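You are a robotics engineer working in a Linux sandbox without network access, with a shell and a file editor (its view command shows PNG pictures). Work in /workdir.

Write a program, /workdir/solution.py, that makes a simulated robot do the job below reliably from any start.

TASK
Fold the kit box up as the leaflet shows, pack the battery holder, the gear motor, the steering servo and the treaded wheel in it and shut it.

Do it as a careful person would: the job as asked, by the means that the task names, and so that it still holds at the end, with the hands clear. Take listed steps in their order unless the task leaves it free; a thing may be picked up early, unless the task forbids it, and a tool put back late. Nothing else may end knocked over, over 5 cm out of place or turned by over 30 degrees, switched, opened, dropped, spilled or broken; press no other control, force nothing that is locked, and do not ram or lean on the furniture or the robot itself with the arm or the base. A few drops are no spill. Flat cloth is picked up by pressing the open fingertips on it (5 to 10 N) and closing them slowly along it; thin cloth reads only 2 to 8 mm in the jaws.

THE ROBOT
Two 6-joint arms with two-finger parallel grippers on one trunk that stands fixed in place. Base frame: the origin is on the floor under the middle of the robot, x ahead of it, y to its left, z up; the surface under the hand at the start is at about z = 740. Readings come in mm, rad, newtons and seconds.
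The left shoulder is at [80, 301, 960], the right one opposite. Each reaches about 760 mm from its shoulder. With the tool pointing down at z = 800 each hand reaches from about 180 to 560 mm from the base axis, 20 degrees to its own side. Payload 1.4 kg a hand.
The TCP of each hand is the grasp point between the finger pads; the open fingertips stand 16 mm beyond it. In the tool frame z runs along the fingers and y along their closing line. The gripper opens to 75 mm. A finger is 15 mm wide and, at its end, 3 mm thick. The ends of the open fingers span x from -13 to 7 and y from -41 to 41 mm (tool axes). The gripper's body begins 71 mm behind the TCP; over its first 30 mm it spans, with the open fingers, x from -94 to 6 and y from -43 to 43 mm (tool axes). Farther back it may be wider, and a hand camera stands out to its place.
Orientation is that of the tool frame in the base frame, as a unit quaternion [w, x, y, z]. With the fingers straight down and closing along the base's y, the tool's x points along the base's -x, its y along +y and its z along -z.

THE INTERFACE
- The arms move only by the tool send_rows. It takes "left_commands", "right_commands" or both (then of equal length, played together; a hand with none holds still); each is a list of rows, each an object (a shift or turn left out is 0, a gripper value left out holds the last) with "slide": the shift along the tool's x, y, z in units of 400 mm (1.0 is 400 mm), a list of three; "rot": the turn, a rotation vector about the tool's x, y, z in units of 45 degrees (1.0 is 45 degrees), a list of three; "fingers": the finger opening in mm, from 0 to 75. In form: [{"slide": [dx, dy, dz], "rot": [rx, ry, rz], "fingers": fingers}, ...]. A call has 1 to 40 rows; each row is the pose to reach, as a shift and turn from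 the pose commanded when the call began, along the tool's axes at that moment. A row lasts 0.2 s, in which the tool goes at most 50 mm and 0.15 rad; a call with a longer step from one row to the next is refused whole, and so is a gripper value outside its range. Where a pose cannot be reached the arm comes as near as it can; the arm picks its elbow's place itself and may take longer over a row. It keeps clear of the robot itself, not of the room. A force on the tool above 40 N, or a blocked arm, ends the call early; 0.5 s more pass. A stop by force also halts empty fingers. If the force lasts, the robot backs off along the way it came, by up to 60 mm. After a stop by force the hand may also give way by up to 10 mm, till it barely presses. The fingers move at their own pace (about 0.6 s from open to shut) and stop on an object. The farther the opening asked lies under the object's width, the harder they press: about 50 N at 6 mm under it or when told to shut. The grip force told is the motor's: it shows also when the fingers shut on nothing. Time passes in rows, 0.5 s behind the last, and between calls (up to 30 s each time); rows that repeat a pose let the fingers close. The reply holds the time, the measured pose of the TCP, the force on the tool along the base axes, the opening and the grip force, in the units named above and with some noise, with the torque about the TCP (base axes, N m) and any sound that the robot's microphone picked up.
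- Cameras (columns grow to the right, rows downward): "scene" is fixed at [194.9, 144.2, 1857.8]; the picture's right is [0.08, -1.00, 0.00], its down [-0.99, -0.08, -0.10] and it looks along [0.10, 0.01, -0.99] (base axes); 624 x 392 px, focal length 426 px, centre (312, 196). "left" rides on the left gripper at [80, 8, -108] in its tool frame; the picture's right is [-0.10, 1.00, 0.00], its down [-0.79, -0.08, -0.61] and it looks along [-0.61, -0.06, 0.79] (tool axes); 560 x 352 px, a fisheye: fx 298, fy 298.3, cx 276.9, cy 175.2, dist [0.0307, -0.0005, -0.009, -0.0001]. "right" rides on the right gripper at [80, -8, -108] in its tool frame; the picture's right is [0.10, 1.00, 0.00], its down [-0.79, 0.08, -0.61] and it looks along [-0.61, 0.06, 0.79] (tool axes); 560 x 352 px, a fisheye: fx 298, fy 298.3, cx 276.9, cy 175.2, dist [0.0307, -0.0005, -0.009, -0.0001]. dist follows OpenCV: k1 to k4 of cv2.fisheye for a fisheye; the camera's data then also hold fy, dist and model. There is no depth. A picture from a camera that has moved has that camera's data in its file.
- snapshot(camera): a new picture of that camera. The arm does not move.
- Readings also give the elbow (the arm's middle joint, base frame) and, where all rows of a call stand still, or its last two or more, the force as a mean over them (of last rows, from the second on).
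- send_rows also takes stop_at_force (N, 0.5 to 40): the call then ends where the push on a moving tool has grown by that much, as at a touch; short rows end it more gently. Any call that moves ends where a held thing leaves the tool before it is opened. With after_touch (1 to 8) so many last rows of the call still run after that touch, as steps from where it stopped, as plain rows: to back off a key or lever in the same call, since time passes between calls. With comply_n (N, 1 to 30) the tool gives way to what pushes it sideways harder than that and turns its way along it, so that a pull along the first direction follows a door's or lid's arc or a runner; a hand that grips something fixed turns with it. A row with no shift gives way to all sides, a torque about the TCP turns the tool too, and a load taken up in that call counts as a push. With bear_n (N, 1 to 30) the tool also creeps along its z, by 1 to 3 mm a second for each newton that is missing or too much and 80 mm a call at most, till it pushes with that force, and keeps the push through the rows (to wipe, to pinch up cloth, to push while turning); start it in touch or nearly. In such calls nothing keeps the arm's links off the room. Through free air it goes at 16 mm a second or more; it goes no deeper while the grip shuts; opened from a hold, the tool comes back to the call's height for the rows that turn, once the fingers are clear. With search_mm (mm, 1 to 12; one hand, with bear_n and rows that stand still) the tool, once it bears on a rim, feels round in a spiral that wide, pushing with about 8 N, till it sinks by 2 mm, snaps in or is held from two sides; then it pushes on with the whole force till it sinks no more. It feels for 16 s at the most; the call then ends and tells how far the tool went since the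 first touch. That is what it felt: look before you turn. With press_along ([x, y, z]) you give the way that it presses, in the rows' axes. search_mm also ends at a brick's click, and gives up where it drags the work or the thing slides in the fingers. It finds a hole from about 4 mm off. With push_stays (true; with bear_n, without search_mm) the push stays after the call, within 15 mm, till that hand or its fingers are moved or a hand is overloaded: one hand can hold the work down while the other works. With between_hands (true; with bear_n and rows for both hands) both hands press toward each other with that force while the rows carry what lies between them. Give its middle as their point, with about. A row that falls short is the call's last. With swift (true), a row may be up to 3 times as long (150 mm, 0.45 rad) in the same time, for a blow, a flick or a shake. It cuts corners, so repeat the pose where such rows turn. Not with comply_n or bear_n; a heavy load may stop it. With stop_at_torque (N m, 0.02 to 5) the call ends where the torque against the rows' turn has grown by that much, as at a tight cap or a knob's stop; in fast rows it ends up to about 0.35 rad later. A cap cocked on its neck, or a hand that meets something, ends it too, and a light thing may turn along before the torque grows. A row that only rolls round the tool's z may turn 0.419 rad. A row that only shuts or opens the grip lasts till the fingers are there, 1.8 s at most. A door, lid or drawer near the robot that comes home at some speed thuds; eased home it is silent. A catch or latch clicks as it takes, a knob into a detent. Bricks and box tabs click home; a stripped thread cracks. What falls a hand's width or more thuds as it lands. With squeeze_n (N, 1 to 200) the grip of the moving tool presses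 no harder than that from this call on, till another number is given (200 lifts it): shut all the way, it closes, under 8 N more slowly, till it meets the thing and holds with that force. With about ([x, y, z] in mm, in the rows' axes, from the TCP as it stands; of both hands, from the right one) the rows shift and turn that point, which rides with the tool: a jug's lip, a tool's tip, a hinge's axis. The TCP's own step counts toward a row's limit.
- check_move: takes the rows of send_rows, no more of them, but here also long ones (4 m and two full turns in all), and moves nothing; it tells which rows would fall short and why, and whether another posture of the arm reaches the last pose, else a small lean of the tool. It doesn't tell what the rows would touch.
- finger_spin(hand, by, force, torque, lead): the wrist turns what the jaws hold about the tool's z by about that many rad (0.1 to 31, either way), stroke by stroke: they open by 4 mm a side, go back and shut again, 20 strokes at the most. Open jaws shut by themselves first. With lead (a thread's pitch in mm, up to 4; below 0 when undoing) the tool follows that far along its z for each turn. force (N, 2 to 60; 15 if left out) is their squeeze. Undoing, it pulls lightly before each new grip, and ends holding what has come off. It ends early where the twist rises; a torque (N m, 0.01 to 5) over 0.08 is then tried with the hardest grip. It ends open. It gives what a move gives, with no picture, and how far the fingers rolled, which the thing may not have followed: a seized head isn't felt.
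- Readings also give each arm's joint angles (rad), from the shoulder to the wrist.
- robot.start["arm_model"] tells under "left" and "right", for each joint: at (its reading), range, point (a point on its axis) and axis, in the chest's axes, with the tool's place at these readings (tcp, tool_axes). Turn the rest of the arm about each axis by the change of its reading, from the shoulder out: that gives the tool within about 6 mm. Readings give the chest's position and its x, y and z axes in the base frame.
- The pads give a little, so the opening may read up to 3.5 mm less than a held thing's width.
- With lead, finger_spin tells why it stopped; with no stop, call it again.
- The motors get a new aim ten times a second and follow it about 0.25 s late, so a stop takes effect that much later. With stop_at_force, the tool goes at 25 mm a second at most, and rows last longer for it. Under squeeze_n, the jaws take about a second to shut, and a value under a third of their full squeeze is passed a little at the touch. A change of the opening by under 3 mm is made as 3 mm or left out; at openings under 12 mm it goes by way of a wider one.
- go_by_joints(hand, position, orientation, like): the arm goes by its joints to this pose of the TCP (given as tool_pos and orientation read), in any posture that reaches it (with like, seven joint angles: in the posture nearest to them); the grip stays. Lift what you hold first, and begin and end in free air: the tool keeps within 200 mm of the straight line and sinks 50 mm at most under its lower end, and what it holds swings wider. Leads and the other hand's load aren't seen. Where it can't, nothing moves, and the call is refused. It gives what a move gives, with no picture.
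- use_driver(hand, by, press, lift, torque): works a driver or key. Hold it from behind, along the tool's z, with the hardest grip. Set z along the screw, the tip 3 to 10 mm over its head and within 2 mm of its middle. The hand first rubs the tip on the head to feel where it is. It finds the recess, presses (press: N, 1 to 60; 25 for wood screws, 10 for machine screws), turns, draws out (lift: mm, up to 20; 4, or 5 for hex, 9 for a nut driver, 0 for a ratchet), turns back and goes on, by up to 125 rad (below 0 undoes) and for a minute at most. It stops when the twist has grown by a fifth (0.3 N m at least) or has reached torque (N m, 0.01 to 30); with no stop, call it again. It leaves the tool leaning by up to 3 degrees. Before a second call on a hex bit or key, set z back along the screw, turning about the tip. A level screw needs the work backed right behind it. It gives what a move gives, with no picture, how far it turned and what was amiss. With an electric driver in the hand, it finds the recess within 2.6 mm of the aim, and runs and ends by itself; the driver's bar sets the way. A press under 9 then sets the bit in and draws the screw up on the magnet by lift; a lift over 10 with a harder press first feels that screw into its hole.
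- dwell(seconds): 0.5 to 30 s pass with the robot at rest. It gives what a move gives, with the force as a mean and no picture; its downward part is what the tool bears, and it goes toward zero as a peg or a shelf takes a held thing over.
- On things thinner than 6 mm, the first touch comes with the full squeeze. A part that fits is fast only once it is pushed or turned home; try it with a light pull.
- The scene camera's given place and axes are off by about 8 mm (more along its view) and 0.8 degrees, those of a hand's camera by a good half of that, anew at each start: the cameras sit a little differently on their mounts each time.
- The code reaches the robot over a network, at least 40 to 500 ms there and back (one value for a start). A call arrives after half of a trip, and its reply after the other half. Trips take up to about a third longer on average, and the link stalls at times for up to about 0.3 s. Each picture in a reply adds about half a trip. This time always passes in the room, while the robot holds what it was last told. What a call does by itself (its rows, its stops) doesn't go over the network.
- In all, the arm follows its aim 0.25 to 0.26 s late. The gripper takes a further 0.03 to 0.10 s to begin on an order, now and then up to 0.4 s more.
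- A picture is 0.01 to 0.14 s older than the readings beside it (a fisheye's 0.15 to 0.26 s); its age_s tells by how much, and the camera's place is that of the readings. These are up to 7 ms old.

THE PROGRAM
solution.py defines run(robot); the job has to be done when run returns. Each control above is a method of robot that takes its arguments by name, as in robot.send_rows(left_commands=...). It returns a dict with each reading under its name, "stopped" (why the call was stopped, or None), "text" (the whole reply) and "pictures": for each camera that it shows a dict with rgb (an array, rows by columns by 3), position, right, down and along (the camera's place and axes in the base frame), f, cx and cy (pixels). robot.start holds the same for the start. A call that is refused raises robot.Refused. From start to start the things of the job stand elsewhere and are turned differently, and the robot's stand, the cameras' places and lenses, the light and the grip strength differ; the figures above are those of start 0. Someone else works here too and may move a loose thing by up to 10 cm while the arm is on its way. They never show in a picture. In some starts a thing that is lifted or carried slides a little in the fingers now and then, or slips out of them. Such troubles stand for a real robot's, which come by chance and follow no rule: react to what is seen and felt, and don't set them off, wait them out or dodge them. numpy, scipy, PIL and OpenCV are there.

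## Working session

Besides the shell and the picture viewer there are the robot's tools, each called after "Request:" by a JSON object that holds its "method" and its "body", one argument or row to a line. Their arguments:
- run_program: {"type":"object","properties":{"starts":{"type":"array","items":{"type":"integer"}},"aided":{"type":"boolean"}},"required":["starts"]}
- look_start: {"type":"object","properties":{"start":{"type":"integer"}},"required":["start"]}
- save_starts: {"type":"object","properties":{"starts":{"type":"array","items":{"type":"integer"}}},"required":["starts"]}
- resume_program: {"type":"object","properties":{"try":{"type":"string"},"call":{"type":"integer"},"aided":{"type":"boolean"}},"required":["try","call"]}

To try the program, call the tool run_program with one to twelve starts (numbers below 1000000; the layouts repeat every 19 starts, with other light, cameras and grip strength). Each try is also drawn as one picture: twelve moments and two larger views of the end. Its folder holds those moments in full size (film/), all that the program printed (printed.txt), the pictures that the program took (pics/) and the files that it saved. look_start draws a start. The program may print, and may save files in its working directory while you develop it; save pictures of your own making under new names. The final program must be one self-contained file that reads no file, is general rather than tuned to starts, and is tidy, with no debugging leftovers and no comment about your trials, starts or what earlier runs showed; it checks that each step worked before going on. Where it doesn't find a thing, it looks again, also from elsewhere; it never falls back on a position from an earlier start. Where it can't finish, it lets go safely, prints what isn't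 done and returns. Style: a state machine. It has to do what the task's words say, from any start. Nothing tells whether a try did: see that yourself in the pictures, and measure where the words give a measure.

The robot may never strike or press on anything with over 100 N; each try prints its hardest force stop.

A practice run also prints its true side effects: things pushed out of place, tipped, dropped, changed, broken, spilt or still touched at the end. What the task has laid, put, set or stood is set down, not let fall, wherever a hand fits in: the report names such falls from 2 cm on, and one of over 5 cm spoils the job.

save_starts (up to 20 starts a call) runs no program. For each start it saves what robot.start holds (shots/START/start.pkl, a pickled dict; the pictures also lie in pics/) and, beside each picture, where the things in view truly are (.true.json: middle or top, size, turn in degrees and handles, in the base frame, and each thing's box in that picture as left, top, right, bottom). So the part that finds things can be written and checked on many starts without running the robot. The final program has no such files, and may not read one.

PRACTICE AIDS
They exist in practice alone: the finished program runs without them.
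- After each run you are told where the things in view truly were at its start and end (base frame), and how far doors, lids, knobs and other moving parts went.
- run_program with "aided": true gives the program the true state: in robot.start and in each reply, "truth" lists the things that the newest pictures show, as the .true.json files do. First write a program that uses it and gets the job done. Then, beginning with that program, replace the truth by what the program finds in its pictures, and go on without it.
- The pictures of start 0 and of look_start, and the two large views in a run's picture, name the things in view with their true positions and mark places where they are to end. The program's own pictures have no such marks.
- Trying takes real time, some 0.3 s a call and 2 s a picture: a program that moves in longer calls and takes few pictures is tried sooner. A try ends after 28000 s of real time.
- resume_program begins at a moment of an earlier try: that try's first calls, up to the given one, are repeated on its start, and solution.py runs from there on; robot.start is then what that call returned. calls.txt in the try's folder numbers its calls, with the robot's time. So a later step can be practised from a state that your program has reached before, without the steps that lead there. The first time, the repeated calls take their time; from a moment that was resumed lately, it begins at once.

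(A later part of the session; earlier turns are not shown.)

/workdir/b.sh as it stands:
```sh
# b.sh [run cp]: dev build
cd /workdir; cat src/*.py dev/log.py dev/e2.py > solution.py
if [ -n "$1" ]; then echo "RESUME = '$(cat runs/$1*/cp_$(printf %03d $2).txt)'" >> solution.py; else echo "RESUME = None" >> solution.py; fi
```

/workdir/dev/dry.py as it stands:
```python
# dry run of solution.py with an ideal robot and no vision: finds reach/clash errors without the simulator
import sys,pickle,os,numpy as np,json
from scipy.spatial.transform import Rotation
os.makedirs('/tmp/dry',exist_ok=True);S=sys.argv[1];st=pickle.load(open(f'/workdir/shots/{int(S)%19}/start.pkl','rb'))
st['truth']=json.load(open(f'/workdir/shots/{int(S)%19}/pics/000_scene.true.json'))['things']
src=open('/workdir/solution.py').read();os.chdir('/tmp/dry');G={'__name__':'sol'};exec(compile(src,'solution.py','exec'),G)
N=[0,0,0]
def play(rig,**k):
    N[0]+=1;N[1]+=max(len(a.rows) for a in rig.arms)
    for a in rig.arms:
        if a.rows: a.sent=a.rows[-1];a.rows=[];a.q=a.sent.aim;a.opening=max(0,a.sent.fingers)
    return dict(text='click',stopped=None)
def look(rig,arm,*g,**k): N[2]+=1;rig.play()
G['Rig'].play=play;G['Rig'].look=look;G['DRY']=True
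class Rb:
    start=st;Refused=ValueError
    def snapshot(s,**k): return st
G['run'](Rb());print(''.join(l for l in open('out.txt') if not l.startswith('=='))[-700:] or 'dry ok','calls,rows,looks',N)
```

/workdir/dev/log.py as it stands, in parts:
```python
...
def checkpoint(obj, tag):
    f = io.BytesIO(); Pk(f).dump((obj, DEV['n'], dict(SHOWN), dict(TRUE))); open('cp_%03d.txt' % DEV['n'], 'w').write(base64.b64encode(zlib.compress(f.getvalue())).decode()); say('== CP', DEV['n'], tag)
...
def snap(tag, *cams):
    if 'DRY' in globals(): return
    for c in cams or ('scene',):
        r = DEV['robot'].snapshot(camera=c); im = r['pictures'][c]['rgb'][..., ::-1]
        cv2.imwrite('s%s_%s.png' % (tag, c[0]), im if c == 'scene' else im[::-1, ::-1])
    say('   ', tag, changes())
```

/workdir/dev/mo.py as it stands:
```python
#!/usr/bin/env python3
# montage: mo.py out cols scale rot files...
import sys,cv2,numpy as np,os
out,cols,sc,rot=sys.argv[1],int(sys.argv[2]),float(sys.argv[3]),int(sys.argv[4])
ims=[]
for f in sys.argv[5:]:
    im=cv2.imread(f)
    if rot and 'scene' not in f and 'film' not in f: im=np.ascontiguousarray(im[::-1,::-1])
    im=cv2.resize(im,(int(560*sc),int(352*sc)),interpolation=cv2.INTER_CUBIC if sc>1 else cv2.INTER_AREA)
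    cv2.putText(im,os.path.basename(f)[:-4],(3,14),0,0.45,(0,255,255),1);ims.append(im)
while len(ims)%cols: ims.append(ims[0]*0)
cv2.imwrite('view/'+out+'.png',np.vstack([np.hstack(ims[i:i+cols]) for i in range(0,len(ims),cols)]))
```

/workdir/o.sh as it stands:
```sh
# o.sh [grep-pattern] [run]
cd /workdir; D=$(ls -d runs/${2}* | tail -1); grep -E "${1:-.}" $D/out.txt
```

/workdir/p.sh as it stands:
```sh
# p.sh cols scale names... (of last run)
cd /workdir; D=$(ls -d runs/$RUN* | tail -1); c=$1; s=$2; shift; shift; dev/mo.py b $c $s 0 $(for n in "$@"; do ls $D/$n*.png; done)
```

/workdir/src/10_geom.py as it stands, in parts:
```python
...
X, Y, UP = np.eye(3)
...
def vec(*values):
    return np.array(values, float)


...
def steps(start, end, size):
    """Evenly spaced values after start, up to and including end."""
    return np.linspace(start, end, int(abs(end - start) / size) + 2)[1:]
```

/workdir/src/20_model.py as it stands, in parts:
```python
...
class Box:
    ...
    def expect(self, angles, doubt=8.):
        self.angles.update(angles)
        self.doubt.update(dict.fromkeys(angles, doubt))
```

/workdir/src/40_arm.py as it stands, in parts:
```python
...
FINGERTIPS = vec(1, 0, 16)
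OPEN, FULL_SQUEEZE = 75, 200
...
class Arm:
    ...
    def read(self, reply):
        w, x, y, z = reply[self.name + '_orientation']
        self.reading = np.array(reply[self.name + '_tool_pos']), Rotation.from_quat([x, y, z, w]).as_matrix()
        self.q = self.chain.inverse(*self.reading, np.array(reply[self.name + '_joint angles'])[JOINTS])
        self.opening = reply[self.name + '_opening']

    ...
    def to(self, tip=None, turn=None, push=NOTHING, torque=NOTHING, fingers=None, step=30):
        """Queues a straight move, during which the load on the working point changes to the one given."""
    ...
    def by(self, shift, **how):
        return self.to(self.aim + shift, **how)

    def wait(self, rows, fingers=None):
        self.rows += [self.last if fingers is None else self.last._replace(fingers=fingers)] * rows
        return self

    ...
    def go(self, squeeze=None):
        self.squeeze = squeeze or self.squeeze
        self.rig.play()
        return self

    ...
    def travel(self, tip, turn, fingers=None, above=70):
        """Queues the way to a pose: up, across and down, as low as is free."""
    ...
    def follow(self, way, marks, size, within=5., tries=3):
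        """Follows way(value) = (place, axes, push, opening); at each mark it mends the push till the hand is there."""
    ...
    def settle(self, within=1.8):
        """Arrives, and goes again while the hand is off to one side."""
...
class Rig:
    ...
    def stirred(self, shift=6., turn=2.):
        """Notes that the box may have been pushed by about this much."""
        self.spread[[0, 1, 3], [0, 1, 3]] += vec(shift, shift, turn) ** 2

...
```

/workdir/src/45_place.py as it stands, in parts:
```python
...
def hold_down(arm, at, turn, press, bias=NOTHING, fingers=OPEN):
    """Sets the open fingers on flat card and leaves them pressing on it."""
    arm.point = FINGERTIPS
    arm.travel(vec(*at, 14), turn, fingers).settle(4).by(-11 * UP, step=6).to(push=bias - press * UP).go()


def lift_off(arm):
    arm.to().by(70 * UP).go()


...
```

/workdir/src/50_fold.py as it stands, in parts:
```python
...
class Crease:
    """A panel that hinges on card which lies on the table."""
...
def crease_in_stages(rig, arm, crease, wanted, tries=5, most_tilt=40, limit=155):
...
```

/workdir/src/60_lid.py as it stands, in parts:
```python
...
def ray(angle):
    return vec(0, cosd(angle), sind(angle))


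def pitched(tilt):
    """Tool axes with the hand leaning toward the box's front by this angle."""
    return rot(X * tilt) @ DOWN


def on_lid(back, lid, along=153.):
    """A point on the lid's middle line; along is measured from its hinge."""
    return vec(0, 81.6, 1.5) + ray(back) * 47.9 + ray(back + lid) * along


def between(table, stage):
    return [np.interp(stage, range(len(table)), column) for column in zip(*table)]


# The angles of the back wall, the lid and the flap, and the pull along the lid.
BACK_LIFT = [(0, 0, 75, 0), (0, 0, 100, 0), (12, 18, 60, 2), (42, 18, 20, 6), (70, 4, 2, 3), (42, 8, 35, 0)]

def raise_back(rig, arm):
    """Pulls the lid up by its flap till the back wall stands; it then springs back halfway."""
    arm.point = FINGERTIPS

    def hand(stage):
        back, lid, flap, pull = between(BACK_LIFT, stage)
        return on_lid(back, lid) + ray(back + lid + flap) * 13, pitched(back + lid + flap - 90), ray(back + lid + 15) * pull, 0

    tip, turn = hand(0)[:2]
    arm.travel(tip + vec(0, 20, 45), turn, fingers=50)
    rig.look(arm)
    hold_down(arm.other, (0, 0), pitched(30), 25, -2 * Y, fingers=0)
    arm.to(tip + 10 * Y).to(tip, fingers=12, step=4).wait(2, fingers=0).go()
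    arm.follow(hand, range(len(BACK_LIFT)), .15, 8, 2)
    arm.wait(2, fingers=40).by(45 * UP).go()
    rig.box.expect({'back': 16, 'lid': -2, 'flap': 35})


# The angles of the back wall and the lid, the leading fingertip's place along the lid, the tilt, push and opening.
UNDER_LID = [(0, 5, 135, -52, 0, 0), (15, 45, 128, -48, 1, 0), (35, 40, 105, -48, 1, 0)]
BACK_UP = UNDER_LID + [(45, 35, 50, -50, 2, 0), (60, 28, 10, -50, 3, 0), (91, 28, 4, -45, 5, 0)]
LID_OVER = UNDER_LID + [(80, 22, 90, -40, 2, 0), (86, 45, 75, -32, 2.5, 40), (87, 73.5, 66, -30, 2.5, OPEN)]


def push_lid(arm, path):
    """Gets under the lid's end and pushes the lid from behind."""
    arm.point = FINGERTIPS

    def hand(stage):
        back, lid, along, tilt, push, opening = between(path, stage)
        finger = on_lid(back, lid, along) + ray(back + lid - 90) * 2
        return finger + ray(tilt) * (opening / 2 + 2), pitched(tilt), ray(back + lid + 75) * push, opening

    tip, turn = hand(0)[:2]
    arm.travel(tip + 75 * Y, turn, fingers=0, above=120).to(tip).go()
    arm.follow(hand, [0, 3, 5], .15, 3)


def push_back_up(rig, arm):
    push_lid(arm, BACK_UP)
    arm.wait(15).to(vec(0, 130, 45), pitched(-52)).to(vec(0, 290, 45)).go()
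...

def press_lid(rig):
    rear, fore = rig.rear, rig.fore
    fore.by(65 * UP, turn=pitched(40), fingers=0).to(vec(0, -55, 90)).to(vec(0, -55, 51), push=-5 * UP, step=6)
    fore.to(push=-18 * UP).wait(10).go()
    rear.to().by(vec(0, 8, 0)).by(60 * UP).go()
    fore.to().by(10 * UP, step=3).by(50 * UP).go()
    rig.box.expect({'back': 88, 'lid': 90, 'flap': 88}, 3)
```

```bash
cd /workdir && sh o.sh | cut -c1-170; sh p.sh 3 0.8 sa_s sb_s sb_r sc_s sc_r sd_r
```

```text
*268 r hold_down 0,0,14 e-1,1,-1 r1,1,-0 F0,0,-0 o0/40 flap=35
#269 r hold_down 0,0,3 e-3,-4,-4 r-1,1,-0 F0,-2,-27 o0/39 
*270 l push_lid 0,265,10 e0,1,-0 r0,0,-0 F-1,0,2 o0/41 lid=-2
*271 l follow 0,127,83 e2,-1,5 r-1,0,-0 F-1,-1,-1 o0/41 back=60 lid=7
#272 l follow 0,127,83 e1,-1,3 r-1,0,-0 F-1,-2,-2 o0/42 
*273 l follow 0,82,52 e-4,-1,-4 r0,1,-0 F3,-4,-2 o0/41 back=91 lid=1
#274 l follow 0,82,52 e-4,0,-3 r0,1,-0 F2,-4,-2 o0/41 
#275 l follow 0,82,52 e-3,0,-3 r1,1,-0 F1,-3,1 o0/41 
*276 l push_back_up 0,290,45 e0,2,1 r0,0,0 F2,1,-0 o0/41 back=41
    a 
#278 r lift_off 0,0,73 e0,2,-0 r1,0,0 F2,1,1 o0/39 
== CP 278 back up
#279 l push_lid 0,265,10 e0,1,-0 r0,0,0 F-2,0,1 o0/42 
#279 r push_lid 0,-85,33 e-1,-2,-4 r0,1,0 F-2,1,1 o0/39 
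*280 l follow 0,75,136 e2,-6,8 r-2,0,-1 F3,-2,0 o0/41 back=89 box=413,-91,744,4,2 lid=5
#281 l follow 0,75,136 e0,-2,3 r0,0,-0 F0,-1,-0 o0/42 
*282 l follow 0,75,136 e0,0,-0 r0,1,0 F1,-2,-1 o0/41 box=413,-92,741,4,0
*283 l follow 0,57,54 e-3,4,-2 r1,0,-0 F2,0,-3 o75/1 back=91 box=412,-95,741,5,0 lid=66
*284 l follow 0,57,54 e-3,3,-4 r1,0,-0 F2,-2,-4 o75 lid=68
#285 l follow 0,57,54 e-3,3,-4 r1,0,-0 F4,-2,-3 o75 
    b 
#288 r tuck_flap 0,-97,81 e0,0,-1 r0,0,0 F-3,1,1 o45 
== CP 288 before tuck
*289 l tuck_flap 0,57,54 e-1,-8,-1 r-1,-1,-1 F2,-4,-1 o75/1 box=414,-87,741,4,0 lid=82
#289 r tuck_flap 0,-75,54 e-1,4,-3 r0,0,1 F-3,6,1 o45/1 
#290 l tuck_flap 0,57,54 e-1,-9,0 r-1,-1,-1 F4,-11,-2 o75/1 
#290 r tuck_flap 0,-75,54 e-2,6,-2 r0,0,0 F2,7,0 o45/2 
*291 l tuck_flap 0,55,48 e0,3,1 r1,0,0 F2,-3,-0 o75 box=413,-75,743,4,1 flap=12 lid=88
#291 r tuck_flap 0,-75,32 e0,15,1 r1,0,1 F2,2,-7 o46/6 
*292 l tuck_flap 0,55,48 e-1,5,-4 r1,1,0 F2,-1,0 o75 box=418,-124,742,5,0 flap=23
#292 r tuck_flap 0,-115,32 e3,1,5 r1,0,-1 F3,-2,-2 o45 
== CP 292 tucked
    c 
*295 r press_lid 0,-55,51 e0,-6,-1 r-2,0,0 F2,2,-20 o2/55 back=87 be-=89 box=413,-74,741,4,0 flap=-52 inner=98 lid=94
#296 l press_lid 0,63,107 e0,0,-0 r0,0,-0 F0,0,2 o75 
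*297 r press_lid 0,-55,111 e1,1,3 r1,0,0 F2,-1,-0 o2/55 back=85 box=414,-81,741,4,0 flap=-27 lid=73
#298 r main 0,-55,111 e1,1,3 r1,0,0 F0,0,2 o2/55 
    d 
```

View /workdir/view/b.png

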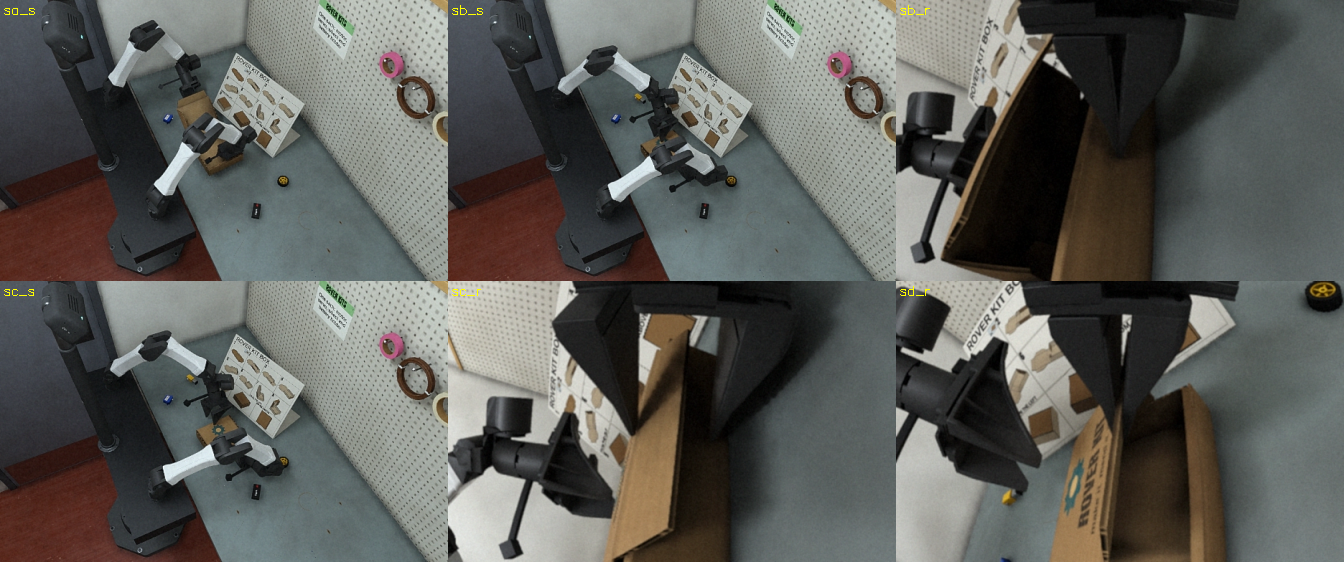

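```bash
cd /workdir && python3 - <<'E'
s=open('src/60_lid.py').read()
a=s.index("# The angles of the back wall, the lid and the flap, and"); b=s.index("def press_lid")
s=s[:a]+'''def raise_back(rig, arm):
    """Lifts the lid from under its flap till the back wall stands; it then springs back halfway."""
    arm.point = FINGERTIPS

    def hand(back):
        tip = on_lid(back, back / 15) + ray(back * 16 / 15 + rig.box.angles['flap']) * 11 + ray(-20) * 3
        return tip, pitched(-55), ray(back + 90) * min(1, back / 10) - ray(back) * 1.5, 0

    arm.travel(vec(0, 305, 70), pitched(-10), fingers=OPEN)
    rig.look(arm)
    hold_down(arm.other, (0, 0), pitched(30), 25, -2 * Y, fingers=0)
    tip, turn = hand(0)[:2]
    arm.travel(tip + 45 * Y, turn, fingers=0).to(tip).to(*hand(0)[:3]).go()
    arm.follow(hand, [0, 45, 90], 6, 6, 2).wait(15)
    for back in steps(90, 25, 9):
        arm.to(*hand(back)[:2])
    arm.by(30 * Y).go()
    rig.box.expect({'back': 41, 'lid': 0})


# The angles of the back wall and the lid, the leading fingertip's place along the lid, the tilt, push and opening.
LID_OVER = [(15, 0, 135, -52, 0, 0), (50, 5, 125, -48, 1, 0), (70, 5, 105, -45, 1, 0), (84, 18, 90, -40, 2, 0),
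            (86, 45, 75, -32, 2.5, 40), (87, 70, 66, -30, 2.5, OPEN)]


def lower_lid(rig):
    """One hand stops the box from sliding, the other pushes the lid over till the flap hangs above the front wall."""
    rear, fore = rig.rear, rig.fore
    rear.point = fore.point = FINGERTIPS

    def hand(stage):
        back, lid, along, tilt, push, opening = between(LID_OVER, stage)
        finger = on_lid(back, lid, along) + ray(back + lid - 90) * 2
        return finger + ray(tilt) * (opening / 2 + 2), pitched(tilt), ray(back + lid + 75) * push, opening

    fore.travel(vec(0, -100, 33), pitched(60), fingers=0).to(vec(0, -83, 33), step=8)
    tip, turn = hand(0)[:2]
    rear.travel(tip + 50 * Y, turn, fingers=0, above=120).to(tip).go()
    rear.follow(hand, [0, 3, 5], .15, 3)
    rig.box.expect({'back': 90, 'lid': 65}, 4)


def tuck_flap(rig):
    """The upper finger bends the flap in till the lower one meets the front wall, then drags it down behind that."""
    rear, fore = rig.rear, rig.fore
    tilt, opening, squeeze = 69, 45, 12

    def hand(flap):
        return on_lid(90, 70.5) + ray(160.5 + flap) * 26 + ray(70.5 + flap) * 1.5 - ray(tilt) * opening / 2

    fore.by(-50 * Y).to(hand(20) + vec(0, -40, 10), pitched(tilt), fingers=opening)
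    rig.stirred(5, 1)
    rig.look(fore)
    fore.to(hand(50) + ray(115) * 22).settle(3)
    checkpoint(rig, 'before tuck')
    fore.to(hand(50), step=6).go(); snap('b1', 'right')
    for flap in steps(50, 104, 7):
        push = np.interp(flap, [50, 100], [0, 6.5])
        fore.to(hand(flap), push=ray(-20) * push)
        rear.to(push=vec(0, -max(push, 1.5), -2))
    rig.play(); snap('b2', 'right')
    fore.to(push=vec(0, squeeze, -2)).wait(1)
    rear.to(push=vec(0, -squeeze, -2)).go(); snap('b3', 'right')
    fore.by(-22 * UP, push=vec(0, squeeze, -9), step=4).wait(2)
    rear.wait(2).by(vec(0, -2, -6), turn=pitched(-21), push=vec(0, -squeeze, -2), step=1.5).go(); snap('b4', 'right')
    fore.to().by(-40 * Y)
    rear.to(push=-2 * UP).go()
    checkpoint(rig, 'tucked')


'''+s[b:]
open('src/60_lid.py','w').write(s)
E
cat > dev/e2.py <<'E'
def main(robot, rig):
    L, R = rig.arms; box = rig.box
    crease_in_stages(rig, L, Crease(box, 'flap', (20, 282.5), Y, 38.7, 0), 50, 1, 45, 110)
    raise_back(rig, L)
    lift_off(R)
    checkpoint(rig, 'back up')
    lower_lid(rig); tuck_flap(rig); snap('c', 'right'); press_lid(rig)
    R.wait(40).go(); snap('d', 'scene', 'right')
E
sh b.sh 070 254; python3 dev/dry.py 3
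```

```text
dry ok calls,rows,looks [30, 327, 4]
```

Request:
{"method": "resume_program", "body": {
  "try": "070_start3",
  "call": 254,
  "aided": true
}}

```text
start 3: the program ran to its end; ended at 638 s after 6 calls; force stops 0; side effects: kit box right dust is still touched; picture: runs/072_start3/film.png
truly, at the start (base frame, mm): kit box middle [357.0, -132.0, 741.0], turned -9.0 degrees; battery holder middle [438.0, -417.0, 749.0], turned 53.0 degrees; kit box inside top [357.0, -130.0, 743.0], turned -9.0 degrees; gear motor middle [441.0, 262.0, 749.0], turned -70.0 degrees; steering servo middle [284.0, 199.0, 749.0], turned -140.0 degrees; treaded wheel middle [612.0, -343.0, 749.0], turned 178.0 degrees; kit box left lid wing middle [291.0, 91.0, 741.0], turned to 0.0 degrees (shut 90.0, open 0.0); kit box left back ear middle [265.0, -11.0, 741.0], turned to 0.0 degrees (shut 90.0, open 0.0); kit box lid middle [390.0, 72.0, 741.0], turned to 0.0 degrees (shut 90.0, open 0.0); kit box back wall middle [374.0, -27.0, 741.0], turned to -0.0 degrees (shut 90.0, open 0.0); kit box lid flap middle [405.0, 167.0, 741.0], turned to 0.0 degrees (shut 90.0, open 0.0); kit box left side middle [248.0, -114.0, 741.0], turned to 0.0 degrees (shut 90.0, open 0.0); kit box right lid wing middle [489.0, 59.0, 741.0], turned to 0.0 degrees (shut 90.0, open 0.0); kit box right back ear middle [483.0, -45.0, 741.0], turned to 0.0 degrees (shut 90.0, open 0.0); kit box right side middle [466.0, -149.0, 741.0], turned to 0.0 degrees (shut 90.0, open 0.0); kit box left front ear middle [231.0, -220.0, 741.0], turned to -0.0 degrees (shut 90.0, open 0.0)
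truly, at the end (base frame, mm): kit box middle [424.0, -98.0, 741.0], turned 6.0 degrees; battery holder middle [438.0, -417.0, 749.0], turned 53.0 degrees; kit box inside top [424.0, -97.0, 743.0], turned 6.0 degrees; gear motor middle [441.0, 271.0, 749.0], turned -69.0 degrees; steering servo middle [284.0, 199.0, 749.0], turned -140.0 degrees; treaded wheel middle [612.0, -343.0, 749.0], turned 178.0 degrees; kit box lid flap middle [395.0, 194.0, 758.0], turned to 55.5 degrees (shut 90.0, open 0.0); kit box lid middle [404.0, 107.0, 741.0], turned to 0.0 degrees (shut 90.0, open 0.0); kit box right lid wing middle [481.0, 118.0, 760.0], turned to 101.5 degrees (shut 90.0, open 0.0); kit box left lid wing middle [326.0, 102.0, 760.0], turned to 101.9 degrees (shut 90.0, open 0.0); kit box back wall middle [414.0, 7.0, 741.0], turned to -0.0 degrees (shut 90.0, open 0.0); kit box right back ear middle [476.0, -16.0, 766.0], turned to 93.0 degrees (shut 90.0, open 0.0); kit box left back ear middle [357.0, -28.0, 766.0], turned to 94.5 degrees (shut 90.0, open 0.0); kit box right side middle [511.0, -90.0, 766.0], turned to 88.9 degrees (shut 90.0, open 0.0); kit box left side middle [338.0, -107.0, 766.0], turned to 88.6 degrees (shut 90.0, open 0.0); kit box leaflet middle [667.0, 15.0, 873.0], turned -74.0 degrees
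truly, parts that move: kit box left lid wing turns from 90 (shut) to 0 (open) degrees: 0 at the start, 0 to 172 on the way, 101.9 at the end; kit box left back ear turns from 90 (shut) to 0 (open) degrees: 0 at the start, -11.2 to 163.2 on the way, 94.5 at the end; kit box lid turns from 90 (shut) to 0 (open) degrees: 0 at the start, 0 to 2.5 on the way, 0 at the end; kit box back wall turns from 90 (shut) to 0 (open) degrees: -0 at the start, -5.8 to 1 on the way, -0 at the end; kit box lid flap turns from 90 (shut) to 0 (open) degrees: 0 at the start, 0 to 86.1 on the way, 55.5 at the end; kit box left side turns from 90 (shut) to 0 (open) degrees: 0 at the start, 0 to 89.9 on the way, 88.6 at the end; kit box right lid wing turns from 90 (shut) to 0 (open) degrees: 0 at the start, 0 to 172 on the way, 101.5 at the end; kit box right back ear turns from 90 (shut) to 0 (open) degrees: 0 at the start, -23.5 to 158.8 on the way, 93 at the end
```

```bash
cd /workdir && sh o.sh | grep -v '^#2[56]' | cut -c1-170; sh p.sh 3 0.8 sb1_r sb2_r sb3_r sb4_r sc_r sd_r
```

```text
L256 l crease_in_stages 167/0.83/5863 d0,1,-1 r0,0,0 boxerr-3,-6,0 be- 88~3(94) be+ 88~3(93) w- 109~10(102)
== CP 256 flap
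   ! send_rows ['stops so far: 1', 'stopped in row 14 (left hand): the arm was blocked (hand on something outside); the commanded pose is now the measured one']
*260 l bend 18,258,26 e0,0,0 r0,0,0 F1,0,-1 o39 box=424,-98,741,6,0 flap=56
Traceback (most recent call last):
<run_path>.Trouble: a move was cut shortls: cannot access 'runs/072_start3/sb1_r*.png': No such file or directory
ls: cannot access 'runs/072_start3/sb2_r*.png': No such file or directory
ls: cannot access 'runs/072_start3/sb3_r*.png': No such file or directory
ls: cannot access 'runs/072_start3/sb4_r*.png': No such file or directory
ls: cannot access 'runs/072_start3/sc_r*.png': No such file or directory
ls: cannot access 'runs/072_start3/sd_r*.png': No such file or directory
Traceback (most recent call last):
  File "/workdir/dev/mo.py", line 12, in <module>
    cv2.imwrite('view/'+out+'.png',np.vstack([np.hstack(ims[i:i+cols]) for i in range(0,len(ims),cols)]))
                                   ~~~~~~~~~^^^^^^^^^^^^^^^^^^^^^^^^^^^^^^^^^^^^^^^^^^^^^^^^^^^^^^^^^^^^
ValueError: need at least one array to concatenate
```

View /workdir/view/b.png

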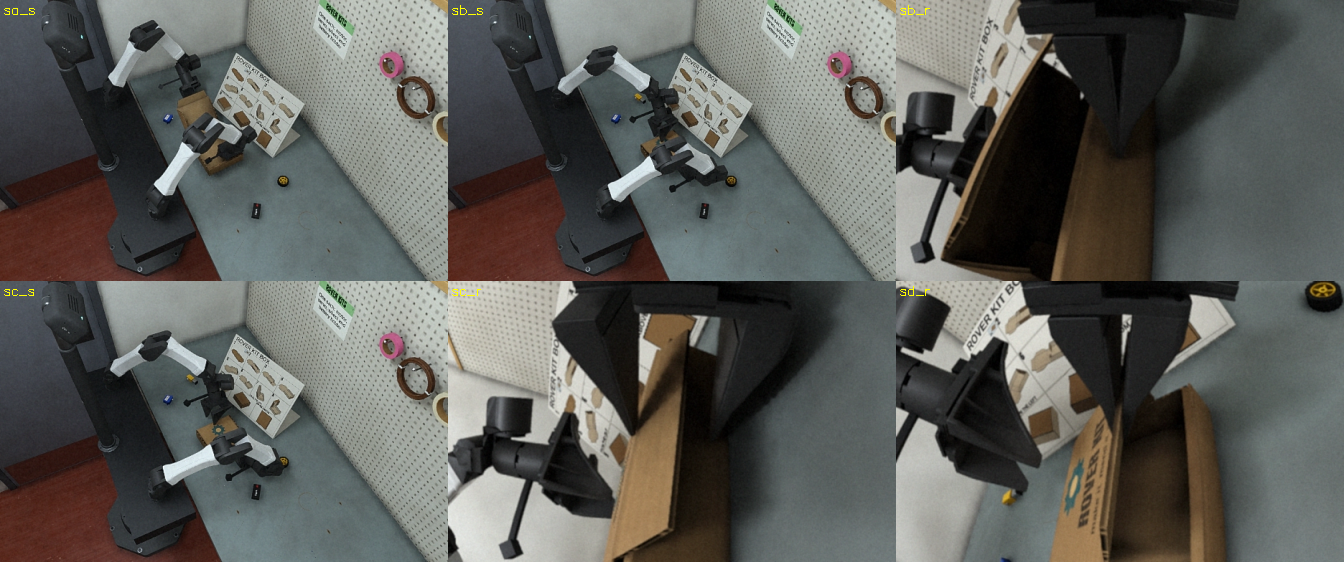

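```bash
cd /workdir && cat > dev/e2.py <<'E'
def main(robot, rig):
    L, R = rig.arms; box = rig.box
    crease_in_stages(rig, L, Crease(box, 'flap', (20, 282.5), Y, 38.7, 0), 50, 1, 38, 110)
    for name, at, out in ('wing+', (82.5, 220), X), ('wing-', (-82.5, 220), -X):
        crease_in_stages(rig, L, Crease(box, name, at, out, 38.7, -90), 90, 2, 38, 178)
    raise_back(rig, L)
    lift_off(R)
    checkpoint(rig, 'back up')
    lower_lid(rig); tuck_flap(rig); snap('c', 'right'); press_lid(rig)
    R.wait(40).go(); snap('d', 'scene', 'right')
E
sh b.sh 070 207; python3 dev/dry.py 3
```

```text
dry ok calls,rows,looks [60, 677, 10]
```

Request:
{"method": "resume_program", "body": {
  "try": "070_start3",
  "call": 207,
  "aided": true
}}

```text
start 3: the program ran to its end; ended at 703 s after 84 calls; force stops 0; side effects: none; picture: runs/073_start3/film.png
truly, at the start (base frame, mm): kit box middle [357.0, -132.0, 741.0], turned -9.0 degrees; battery holder middle [438.0, -417.0, 749.0], turned 53.0 degrees; kit box inside top [357.0, -130.0, 743.0], turned -9.0 degrees; gear motor middle [441.0, 262.0, 749.0], turned -70.0 degrees; steering servo middle [284.0, 199.0, 749.0], turned -140.0 degrees; treaded wheel middle [612.0, -343.0, 749.0], turned 178.0 degrees; kit box left lid wing middle [291.0, 91.0, 741.0], turned to 0.0 degrees (shut 90.0, open 0.0); kit box left back ear middle [265.0, -11.0, 741.0], turned to 0.0 degrees (shut 90.0, open 0.0); kit box lid middle [390.0, 72.0, 741.0], turned to 0.0 degrees (shut 90.0, open 0.0); kit box back wall middle [374.0, -27.0, 741.0], turned to -0.0 degrees (shut 90.0, open 0.0); kit box lid flap middle [405.0, 167.0, 741.0], turned to 0.0 degrees (shut 90.0, open 0.0); kit box left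 side middle [248.0, -114.0, 741.0], turned to 0.0 degrees (shut 90.0, open 0.0); kit box right lid wing middle [489.0, 59.0, 741.0], turned to 0.0 degrees (shut 90.0, open 0.0); kit box right back ear middle [483.0, -45.0, 741.0], turned to 0.0 degrees (shut 90.0, open 0.0); kit box right side middle [466.0, -149.0, 741.0], turned to 0.0 degrees (shut 90.0, open 0.0); kit box left front ear middle [231.0, -220.0, 741.0], turned to -0.0 degrees (shut 90.0, open 0.0)
truly, at the end (base frame, mm): kit box middle [418.0, -87.0, 741.0], turned 5.0 degrees; battery holder middle [438.0, -417.0, 749.0], turned 53.0 degrees; kit box inside top [418.0, -85.0, 743.0], turned 5.0 degrees; gear motor middle [441.0, 273.0, 749.0], turned -69.0 degrees; steering servo middle [282.0, 201.0, 749.0], turned -136.0 degrees; treaded wheel middle [612.0, -343.0, 749.0], turned 178.0 degrees; kit box wall top middle [425.0, -165.0, 790.0], turned to 84.9 degrees (shut 90.0, open 0.0); kit box inner wall middle [424.0, -161.0, 766.0], turned to 94.2 degrees (shut 90.0, open 0.0); kit box front wall middle [425.0, -168.0, 766.0], turned to 89.4 degrees (shut 90.0, open 0.0); kit box left front ear middle [367.0, -170.0, 766.0], turned to 89.7 degrees (shut 90.0, open 0.0); kit box left back ear middle [352.0, -16.0, 766.0], turned to 94.5 degrees (shut 90.0, open 0.0); kit box right front ear middle [482.0, -160.0, 766.0], turned to 89.6 degrees (shut 90.0, open 0.0); kit box right back ear middle [471.0, -5.0, 766.0], turned to 92.9 degrees (shut 90.0, open 0.0); kit box back wall middle [409.0, 19.0, 742.0], turned to 0.0 degrees (shut 90.0, open 0.0); kit box left side middle [331.0, -94.0, 766.0], turned to 88.9 degrees (shut 90.0, open 0.0); kit box right side middle [505.0, -79.0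, 766.0], turned to 88.9 degrees (shut 90.0, open 0.0)
truly, parts that move: kit box left lid wing turns from 90 (shut) to 0 (open) degrees: 0 at the start, 0 to 172 on the way, 102.1 at the end; kit box left back ear turns from 90 (shut) to 0 (open) degrees: 0 at the start, -11.2 to 163.2 on the way, 94.5 at the end; kit box lid turns from 90 (shut) to 0 (open) degrees: 0 at the start, -0.2 to 2.5 on the way, -0.2 at the end; kit box back wall turns from 90 (shut) to 0 (open) degrees: -0 at the start, -5.8 to 1 on the way, 0 at the end; kit box lid flap turns from 90 (shut) to 0 (open) degrees: 0 at the start, 0 to 110.1 on the way, 54.9 at the end; kit box left side turns from 90 (shut) to 0 (open) degrees: 0 at the start, 0 to 89.9 on the way, 88.9 at the end; kit box right lid wing turns from 90 (shut) to 0 (open) degrees: 0 at the start, 0 to 172 on the way, 102 at the end; kit box right back ear turns from 90 (shut) to 0 (open) degrees: 0 at the start, -23.5 to 158.8 on the way, 92.9 at the end
```

```bash
cd /workdir && sh o.sh | grep -v ' bend .*[0-9] $' | grep -v 'w[+-]' | cut -c1-170; rm view/b.png; sh p.sh 3 0.8 sb1_r sb2_r sb3_r sb4_r sc_r sd_r 2>&1 | tail -1
```

```text
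#208 l crease_in_stages 20,301,49 e3,-1,1 r0,0,-0 F0,-1,-1 o75 
L209 l crease_in_stages 183/1.00/4424 d-1,-1,-1 r0,0,-0 boxerr-3,-7,-0 be- 88~3(94) be+ 88~3(93)
== CP 209 flap
*213 l bend 20,263,13 e2,-5,-2 r-1,0,0 F-2,-3,-27 o36 flap=110
*214 l bend 20,278,21 e2,0,0 r1,-1,-1 F-2,1,-25 o74 flap=55
#216 l crease_in_stages 20,301,59 e1,-1,0 r0,0,0 F1,0,-1 o75 
L217 l crease_in_stages 192/1.00/4148 d-2,2,-5 r0,0,0 boxerr-3,-6,-0 be- 88~3(94) be+ 88~3(93) flap 56~2(55)
== CP 217 flap
#218 l crease_in_stages 101,220,26 e0,1,-0 r0,0,-0 F0,0,-1 o75 
L219 l crease_in_stages 100/0.87/16947 d-2,1,1 r0,0,0 boxerr-2,-7,-0 be- 88~3(94) be+ 88~3(93)
== CP 219 wing+
#227 l crease_in_stages 101,220,47 e-1,-2,3 r0,0,0 F2,-1,-0 o75 
== CP 228 wing+
*235 l bend 79,220,64 e1,1,1 r0,0,-0 F4,-2,1 o75 box=416,-89,742,4,0
#236 l crease_in_stages 101,220,67 e2,0,0 r0,0,-0 F0,0,-0 o75 
== CP 237 wing+
#238 l crease_in_stages -101,220,26 e-1,2,-0 r0,0,-0 F0,-1,-1 o75 
== CP 239 wing-
*242 l bend -89,220,1 e4,0,1 r0,-1,-0 F2,0,-23 o67/11 box=412,-89,742,4,0
#246 l crease_in_stages -101,220,47 e0,1,1 r0,0,-0 F0,-1,-1 o75 
== CP 247 wing-
#255 l crease_in_stages -101,220,67 e1,2,-1 r0,0,0 F0,1,-1 o75 
== CP 256 wing-
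#257 l raise_back 0,305,70 e2,0,-0 r0,0,-0 F2,0,-0 o75 
#259 r hold_down 0,0,14 e-2,1,-0 r0,0,0 F0,-1,-2 o0/42 
#260 r hold_down 0,0,3 e-4,-4,-4 r-1,1,0 F3,-1,-27 o0/42 
#261 l raise_back 0,292,9 e0,-3,3 r0,1,0 F0,0,1 o0/42 
#262 l follow 0,218,159 e-2,-3,3 r-1,1,-0 F1,0,1 o0/42 
#263 l follow 0,59,206 e-3,5,-12 r2,1,1 F0,-2,-0 o0/42 
#264 l follow 0,59,206 e2,2,-5 r1,0,1 F3,-1,1 o0/42 
#265 l raise_back 0,296,100 e1,0,1 r0,0,0 F2,1,-1 o0/42 
#266 r lift_off 0,0,73 e1,3,2 r1,0,0 F0,0,1 o0/42 
== CP 266 back up
#267 l lower_lid 0,260,45 e0,0,-0 r0,0,0 F-2,-1,1 o0/42 
#267 r lower_lid 0,-83,33 e0,-1,-2 r0,0,0 F-3,1,1 o0/42 
#268 l follow 0,71,136 e-4,-5,4 r-2,0,-1 F2,-1,0 o0/42 
#269 l follow 0,71,136 e1,-3,-1 r0,-1,0 F2,-1,0 o0/42 
#270 l follow 0,58,57 e0,7,-7 r2,0,0 F-1,2,-0 o75 
#271 l follow 0,58,57 e-2,4,-6 r1,0,0 F2,-3,0 o75 
#272 l follow 0,58,57 e1,0,-4 r0,0,0 F0,-1,-1 o75 
#273 r tuck_flap 0,-137,91 e2,0,0 r0,0,-0 F2,-1,-0 o45 
#275 r tuck_flap 0,-103,88 e0,-1,-2 r0,0,0 F-3,2,1 o45 
== CP 275 before tuck
#276 r tuck_flap 0,-94,68 e0,-1,0 r0,0,-0 F1,0,-2 o45 
    b1 
*278 l tuck_flap -4,53,56 e-2,-20,4 r-3,-1,-2 F-2,-1,0 o75 box=411,-76,741,5,0
#278 r tuck_flap 0,-75,54 e-5,10,-6 r1,1,1 F-2,2,2 o45 
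    b2 
*280 l tuck_flap -4,53,56 e0,-44,19 r-9,-3,-3 F2,-1,0 o75 box=411,-61,741,4,0 motor=441,273,749,-69,0 servo=282,201,749,-136,0
#280 r tuck_flap 0,-75,54 e-7,23,4 r3,1,1 F0,1,-0 o45 
    b3 
#282 l tuck_flap -4,51,50 e3,-62,28 r-13,-4,-3 F2,-2,0 o75 
#282 r tuck_flap 0,-75,32 e-9,22,-3 r2,1,2 F3,1,-7 o45/2 
    b4 
*284 l tuck_flap -4,51,50 e-4,2,-5 r1,1,-0 F0,0,-1 o75 box=418,-87,741,5,0
#284 r tuck_flap 0,-115,32 e1,-1,-1 r0,0,-0 F4,-3,-2 o45 
== CP 284 tucked
    c 
*286 r press_lid 0,-55,51 e-1,-7,-14 r-3,0,1 F0,1,-18 o0/42 inner=95 top=84
#287 l press_lid -4,59,110 e-1,0,-1 r0,0,0 F-1,1,1 o75 
#288 r press_lid 0,-55,111 e-1,0,-1 r0,0,-0 F0,0,1 o0/42 
#289 r main 0,-55,111 e0,0,-0 r0,0,-0 F0,1,0 o0/42 
    d 
```

```bash
cd /workdir && sh o.sh '^L2[5-9]' | cut -c1-170; sh p.sh 2 1 look256 look258; cat src/30_vision.py
```

```text
L256 l crease_in_stages 185/0.99/15222 d-5,2,-4 r0,1,-0 boxerr-1,-6,0 be- 88~3(94) be+ 88~3(93) w- 106~11(102)
L258 l raise_back 169/0.99/3397 d0,2,1 r0,0,0 boxerr-1,-8,-0 be- 88~3(94) be+ 88~3(93) w- 107~11(102)
L274 r tuck_flap 99/0.70/5197 d0,-4,2 r0,0,1 boxerr2,-3,-1 be- 88~3(94) be+ 88~3(93) w- 107~11(102) back 94~3(0) lid 68~3(-0)
# ---------------------------------------------------------------- seeing

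def sample(image, uv):
    uv = uv.astype('f4').reshape(len(uv), -1, 2)
    return cv2.remap(image, uv[..., 0], uv[..., 1], cv2.INTER_LINEAR, borderMode=cv2.BORDER_REPLICATE)


class View:
    """A picture with its camera; p and R place the camera in whatever frame the caller works in."""

    def __init__(self, pic):
        self.rgb = np.asarray(pic['rgb'])
        self.p = np.array(pic['position'], float)
        u, _, v = np.linalg.svd(np.array([pic['right'], pic['down'], pic['along']]).T)
        self.R = u @ v
        self.f = np.array([pic['f'], pic.get('fy', pic['f'])])
        self.c = np.array([pic['cx'], pic['cy']])
        self.k = pic.get('dist')
        self.hidden = np.ones(self.rgb.shape[:2], 'u1')
        self.hidden[3:-3, 3:-3] = 0

    def project(self, points):
        ray = (points - self.p) @ self.R
        if self.k is None:
            return ray[..., :2] / np.maximum(ray[..., 2:], 1) * self.f + self.c
        r = norm(ray[..., :2]) + 1e-9
        t = np.minimum(np.arctan2(r, ray[..., 2]), 1.5)
        d = t * np.polyval([*self.k[::-1], 1], t * t)
        return ray[..., :2] * (d / r)[..., None] * self.f + self.c

    def hide(self, corners, margin=4):
        """Marks the pixels that a convex body covers."""
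        corners = np.array(corners, float)
        dense = np.vstack([(corners[:, None] * a + corners * (1 - a)).reshape(-1, 3) for a in (.25, .5)])
        dense = dense[(dense - self.p) @ self.R[:, 2] > 5]
        if len(dense) > 2:
            hull = cv2.convexHull(self.project(dense).round().astype('i4'))
            cv2.fillConvexPoly(self.hidden, hull, 1)
            cv2.polylines(self.hidden, [hull], True, 1, 2 * margin)

    @cached_property
    def solid(self):
        """0 in narrow dark gaps such as the floor's slots, 1 elsewhere."""
        red = cv2.GaussianBlur(self.rgb[..., 0].astype('f4'), (0, 0), .6) + 5
        return np.clip((red / cv2.morphologyEx(red, cv2.MORPH_CLOSE, np.ones((23, 23))) - .5) / .4, 0, 1)

    @cached_property
    def card(self):
        """How much each pixel looks like brown card rather than the grey table, 0 to 1."""
        rgb = cv2.GaussianBlur(self.rgb.astype('f4'), (0, 0), .7)
        warmth = (rgb[..., 0] - rgb[..., 2]) / (rgb.sum(2) + 20)
        seen = warmth[self.hidden == 0]
        low, high = -.02, .18
        for _ in range(4):
            mid = (low + high) / 2
            low, high = np.median(np.r_[seen[seen < mid], low]), np.median(np.r_[seen[seen >= mid], high])
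            if high - low < .09:
                low, high = (high - .16, high) if mid > .08 else (low, low + .16)
        warm = np.clip((warmth - low) / (high - low), 0, 1)
        lit = np.percentile(np.r_[rgb[..., 0][(warm > .5) & (self.hidden == 0)], 100], 70)
        return (warm * np.clip(rgb[..., 0] / lit * 6 - .8, 0, 1)).astype('f4')

    def normals(self, place, points, outward):
        """Outward normals, in the picture, of edges through these points."""
        mid = self.project(place(points))
        along = self.project(place(points + np.cross(UP, outward))) - mid
        normal = along[:, ::-1] * [1, -1] / (norm(along)[:, None] + 1e-9)
        return normal * np.sign(((self.project(place(points + outward)) - mid) * normal).sum(1))[:, None]

    def outline(self, angles, with_slots):
        """The edges of the box model that show well: its rim against the background, and the slots."""
        normal = self.normals(lambda points: folded(angles, points), RIM, RIM_OUT)
        faces = [folded(angles, RIM + UP * z) for z in (-1.5, 1.5)]
        lower, upper = pixels = [self.project(face) for face in faces]
        on_top = ((upper - lower) * normal).sum(1, keepdims=True) > 0
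        uv = np.where(on_top, upper, lower)
        mask, cover = np.zeros_like(self.hidden), self.hidden.copy()
        for i in range(len(NAMES)):
            for face in pixels:
                for image in (mask, cover) if faces[1][RIM_PANEL == i, 2].max() > 10 else (mask,):
                    cv2.fillPoly(image, [(face[RIM_PANEL == i] * 8).round().astype('i4')], 1, shift=3)
        beyond = uv[:, None] + normal[:, None] * np.array([2, 4, 7])[:, None]
        ok = RIM_OUT.any(1) & ~sample(mask, beyond).any(1) & ~sample(self.hidden, uv).any(1)
        slots = SLOT_RIM + 1.5 * UP
        shown = SLOT_OUT.any(1) & ~sample(cover, self.project(slots)).any(1) & (norm(slots - self.p) < 260) & with_slots
        flat = np.vstack([(RIM + np.where(on_top, 1.5, -1.5) * UP)[ok], slots[shown]])
        normal = np.vstack([normal[ok], self.normals(np.array, slots, SLOT_OUT)[shown]])
        owner = np.r_[RIM_PANEL[ok], np.zeros(shown.sum(), int)]
        return flat, owner, normal, np.arange(len(flat)) >= ok.sum(), mask


EDGE_BIAS = .3      # pixels by which blur makes the card look smaller
Fit = namedtuple('Fit', 'p R move spread angles doubt agreeing share mismatch')


def fit_box(view, angles, doubt, pivot, prior, reach, first_move):
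    """Moves the camera (in the box frame) and the doubted creases till the model's outline lies on the card's.

    A move is a shift and a turn about the pivot; prior is its covariance; reach is how many pixels to search.
    """
    angles, free = dict(angles), list(doubt)
    p0, R0, a0 = view.p, view.R, np.array([angles[n] for n in free])
    stiffness = np.linalg.inv(block_diag(prior, *[d * d for d in doubt.values()]))
    x = np.r_[first_move, np.zeros(len(free))]

    def place(x):
        Q = rot(x[3:6])
        view.p, view.R = pivot + Q @ (p0 - pivot) + x[:3], Q @ R0
        angles.update(zip(free, a0 + x[6:]))

    def misfit(x):
        place(x)
        return ((view.project(folded(angles, flat, owner)) - target) * normal).sum(1)

    for width in [w for w in (40, 32, 24, 16, 10, 8, 6, 4, 3) if w <= reach]:
        flat, owner, normal, is_slot, mask = view.outline(angles, width <= 10)
        if len(flat) < 15:
            return Fit(p0, R0, x[:6], prior, angles, doubt, 0, 0., np.inf)
        uv = view.project(folded(angles, flat, owner))
        offsets = np.arange(-width, width + .1, .5)
        line = uv[:, None] + normal[:, None] * offsets[:, None]
        gap = normal[:, None] * (1 + width / 12)
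        drop = np.where(is_slot[:, None], *[sample(image, line - gap) - sample(image, line + gap)
                                            for image in (view.solid, view.card)]) * (1 - sample(view.hidden, line))
        best = (drop - np.abs(offsets) * .2 / width).argmax(1)
        near = np.maximum(drop - .15, 1e-6) * (np.abs(offsets - offsets[best, None]) <= 2)
        target = uv + normal * ((near * offsets).sum(1) / near.sum(1) + EDGE_BIAS)[:, None]
        found = drop.max(1) > .3
        e = misfit(x)
        J = np.array([(misfit(x + d * .05) - e) / .05 for d in np.eye(len(x))]).T
        dx = np.zeros(len(x))
        for scale in (1, .5, .3, .2, .2):
            w = found / (1 + ((e + J @ dx) / (width * scale)) ** 2) / max(1.5, width * scale) ** 2
            spread = np.linalg.inv(J.T * w @ J + stiffness)
            dx = -spread @ (J.T * w @ e + stiffness @ x)
        x = x + dx
    good = found & (np.abs(misfit(x)) < 1.5)
    mismatch = np.count_nonzero(((view.card > .5) != mask) & (view.hidden == 0))
    doubt = dict(zip(free, np.maximum(np.sqrt(np.diag(spread))[6:], 2)))
    return Fit(view.p, view.R, x[:6], spread[:6, :6], angles, doubt, int(good.sum()), good.mean(), mismatch)


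def find_fingertip(grey, guess):
    """Pixel of the apex of the dark finger that points up near the guess."""
    k = 4
    corner = np.maximum(guess.round().astype(int) - 40, 0)
    patch = cv2.resize(grey[corner[1]:corner[1] + 100, corner[0]:corner[0] + 80], None, fx=k, fy=k,
                       interpolation=cv2.INTER_CUBIC)
    level = (np.median(patch[:25 * k]) + np.percentile(patch[-10 * k:], 15)) / 2
    for _ in range(2):
        labels = cv2.connectedComponents((patch < level).astype('u1'))[1]
        rows, cols = np.nonzero(labels == np.bincount(labels[-1], minlength=2)[1:].argmax() + 1)
        if not len(rows) or not 5 * k <= rows.min() < 90 * k:
            return None
        top = rows.min()
        mid = cols[rows < top + 2 * k].mean()
        level = (np.median(patch[top - 5 * k:top - 2 * k, int(mid)]) + patch[top + 5 * k, int(mid)]) / 2
    return corner + np.array([mid + .5, top]) / k - .5


def fit_mount(view, opening):
    """Shift (mm) and turn (degrees) of a hand camera, given in the tool frame, that put the fingertips right."""
    tips = np.array([[6.5, s * (opening / 2 + 1.3), 15] for s in (-1, 1)])
    grey = cv2.GaussianBlur(view.rgb.astype('f4').mean(2), (0, 0), .6)
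    seen = [find_fingertip(grey, uv) for uv in view.project(tips)]
    if any(uv is None for uv in seen):
        return None
    p0, R0 = view.p, view.R

    def misfit(x):
        view.p, view.R = p0 + x[:3], rot(x[3:]) @ R0
        return np.r_[(view.project(tips) - seen).ravel() / .4, x[:3] / 4, x[3:] / .4]

    result = least_squares(misfit, np.zeros(6))
    view.p, view.R = p0, R0
    return result.x if result.cost < 11 else None


def hand_bodies(opening):
    """Corners of the fingers and the gripper's body in the tool frame."""
    finger = [(7, 0, 16), (7, 3, 16), (-4, 0, 16), (-4, 3, 16), (-41, 0, -16), (-41, 11, -16), (-60, 0, -30),
              (7, 0, -58), (7, 24, -58), (-60, 26, -58), (-60, 0, -58)]
    body = [(x, y, z) for x, z in ((-96, -38), (6, -66), (6, -100), (-96, -100)) for y in (-60, 60)]
    return [np.array([(x, s * (y + opening / 2), z) for x, y, z in finger]) for s in (-1, 1)] + [np.array(body)]
```

View /workdir/view/b.png

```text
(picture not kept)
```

```bash
cd /workdir && cat > dev/e2.py <<'E'
def main(robot, rig):
    snap('a', 'left', 'scene', 'right')
E
sh b.sh 073 256; grep -E '^ *26[0-3]' runs/073_start3/calls.txt | cut -c1-200
```

```text
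260 638.6 s send_rows
261 642.0 s send_rows
262 644.3 s send_rows
263 646.5 s send_rows
```

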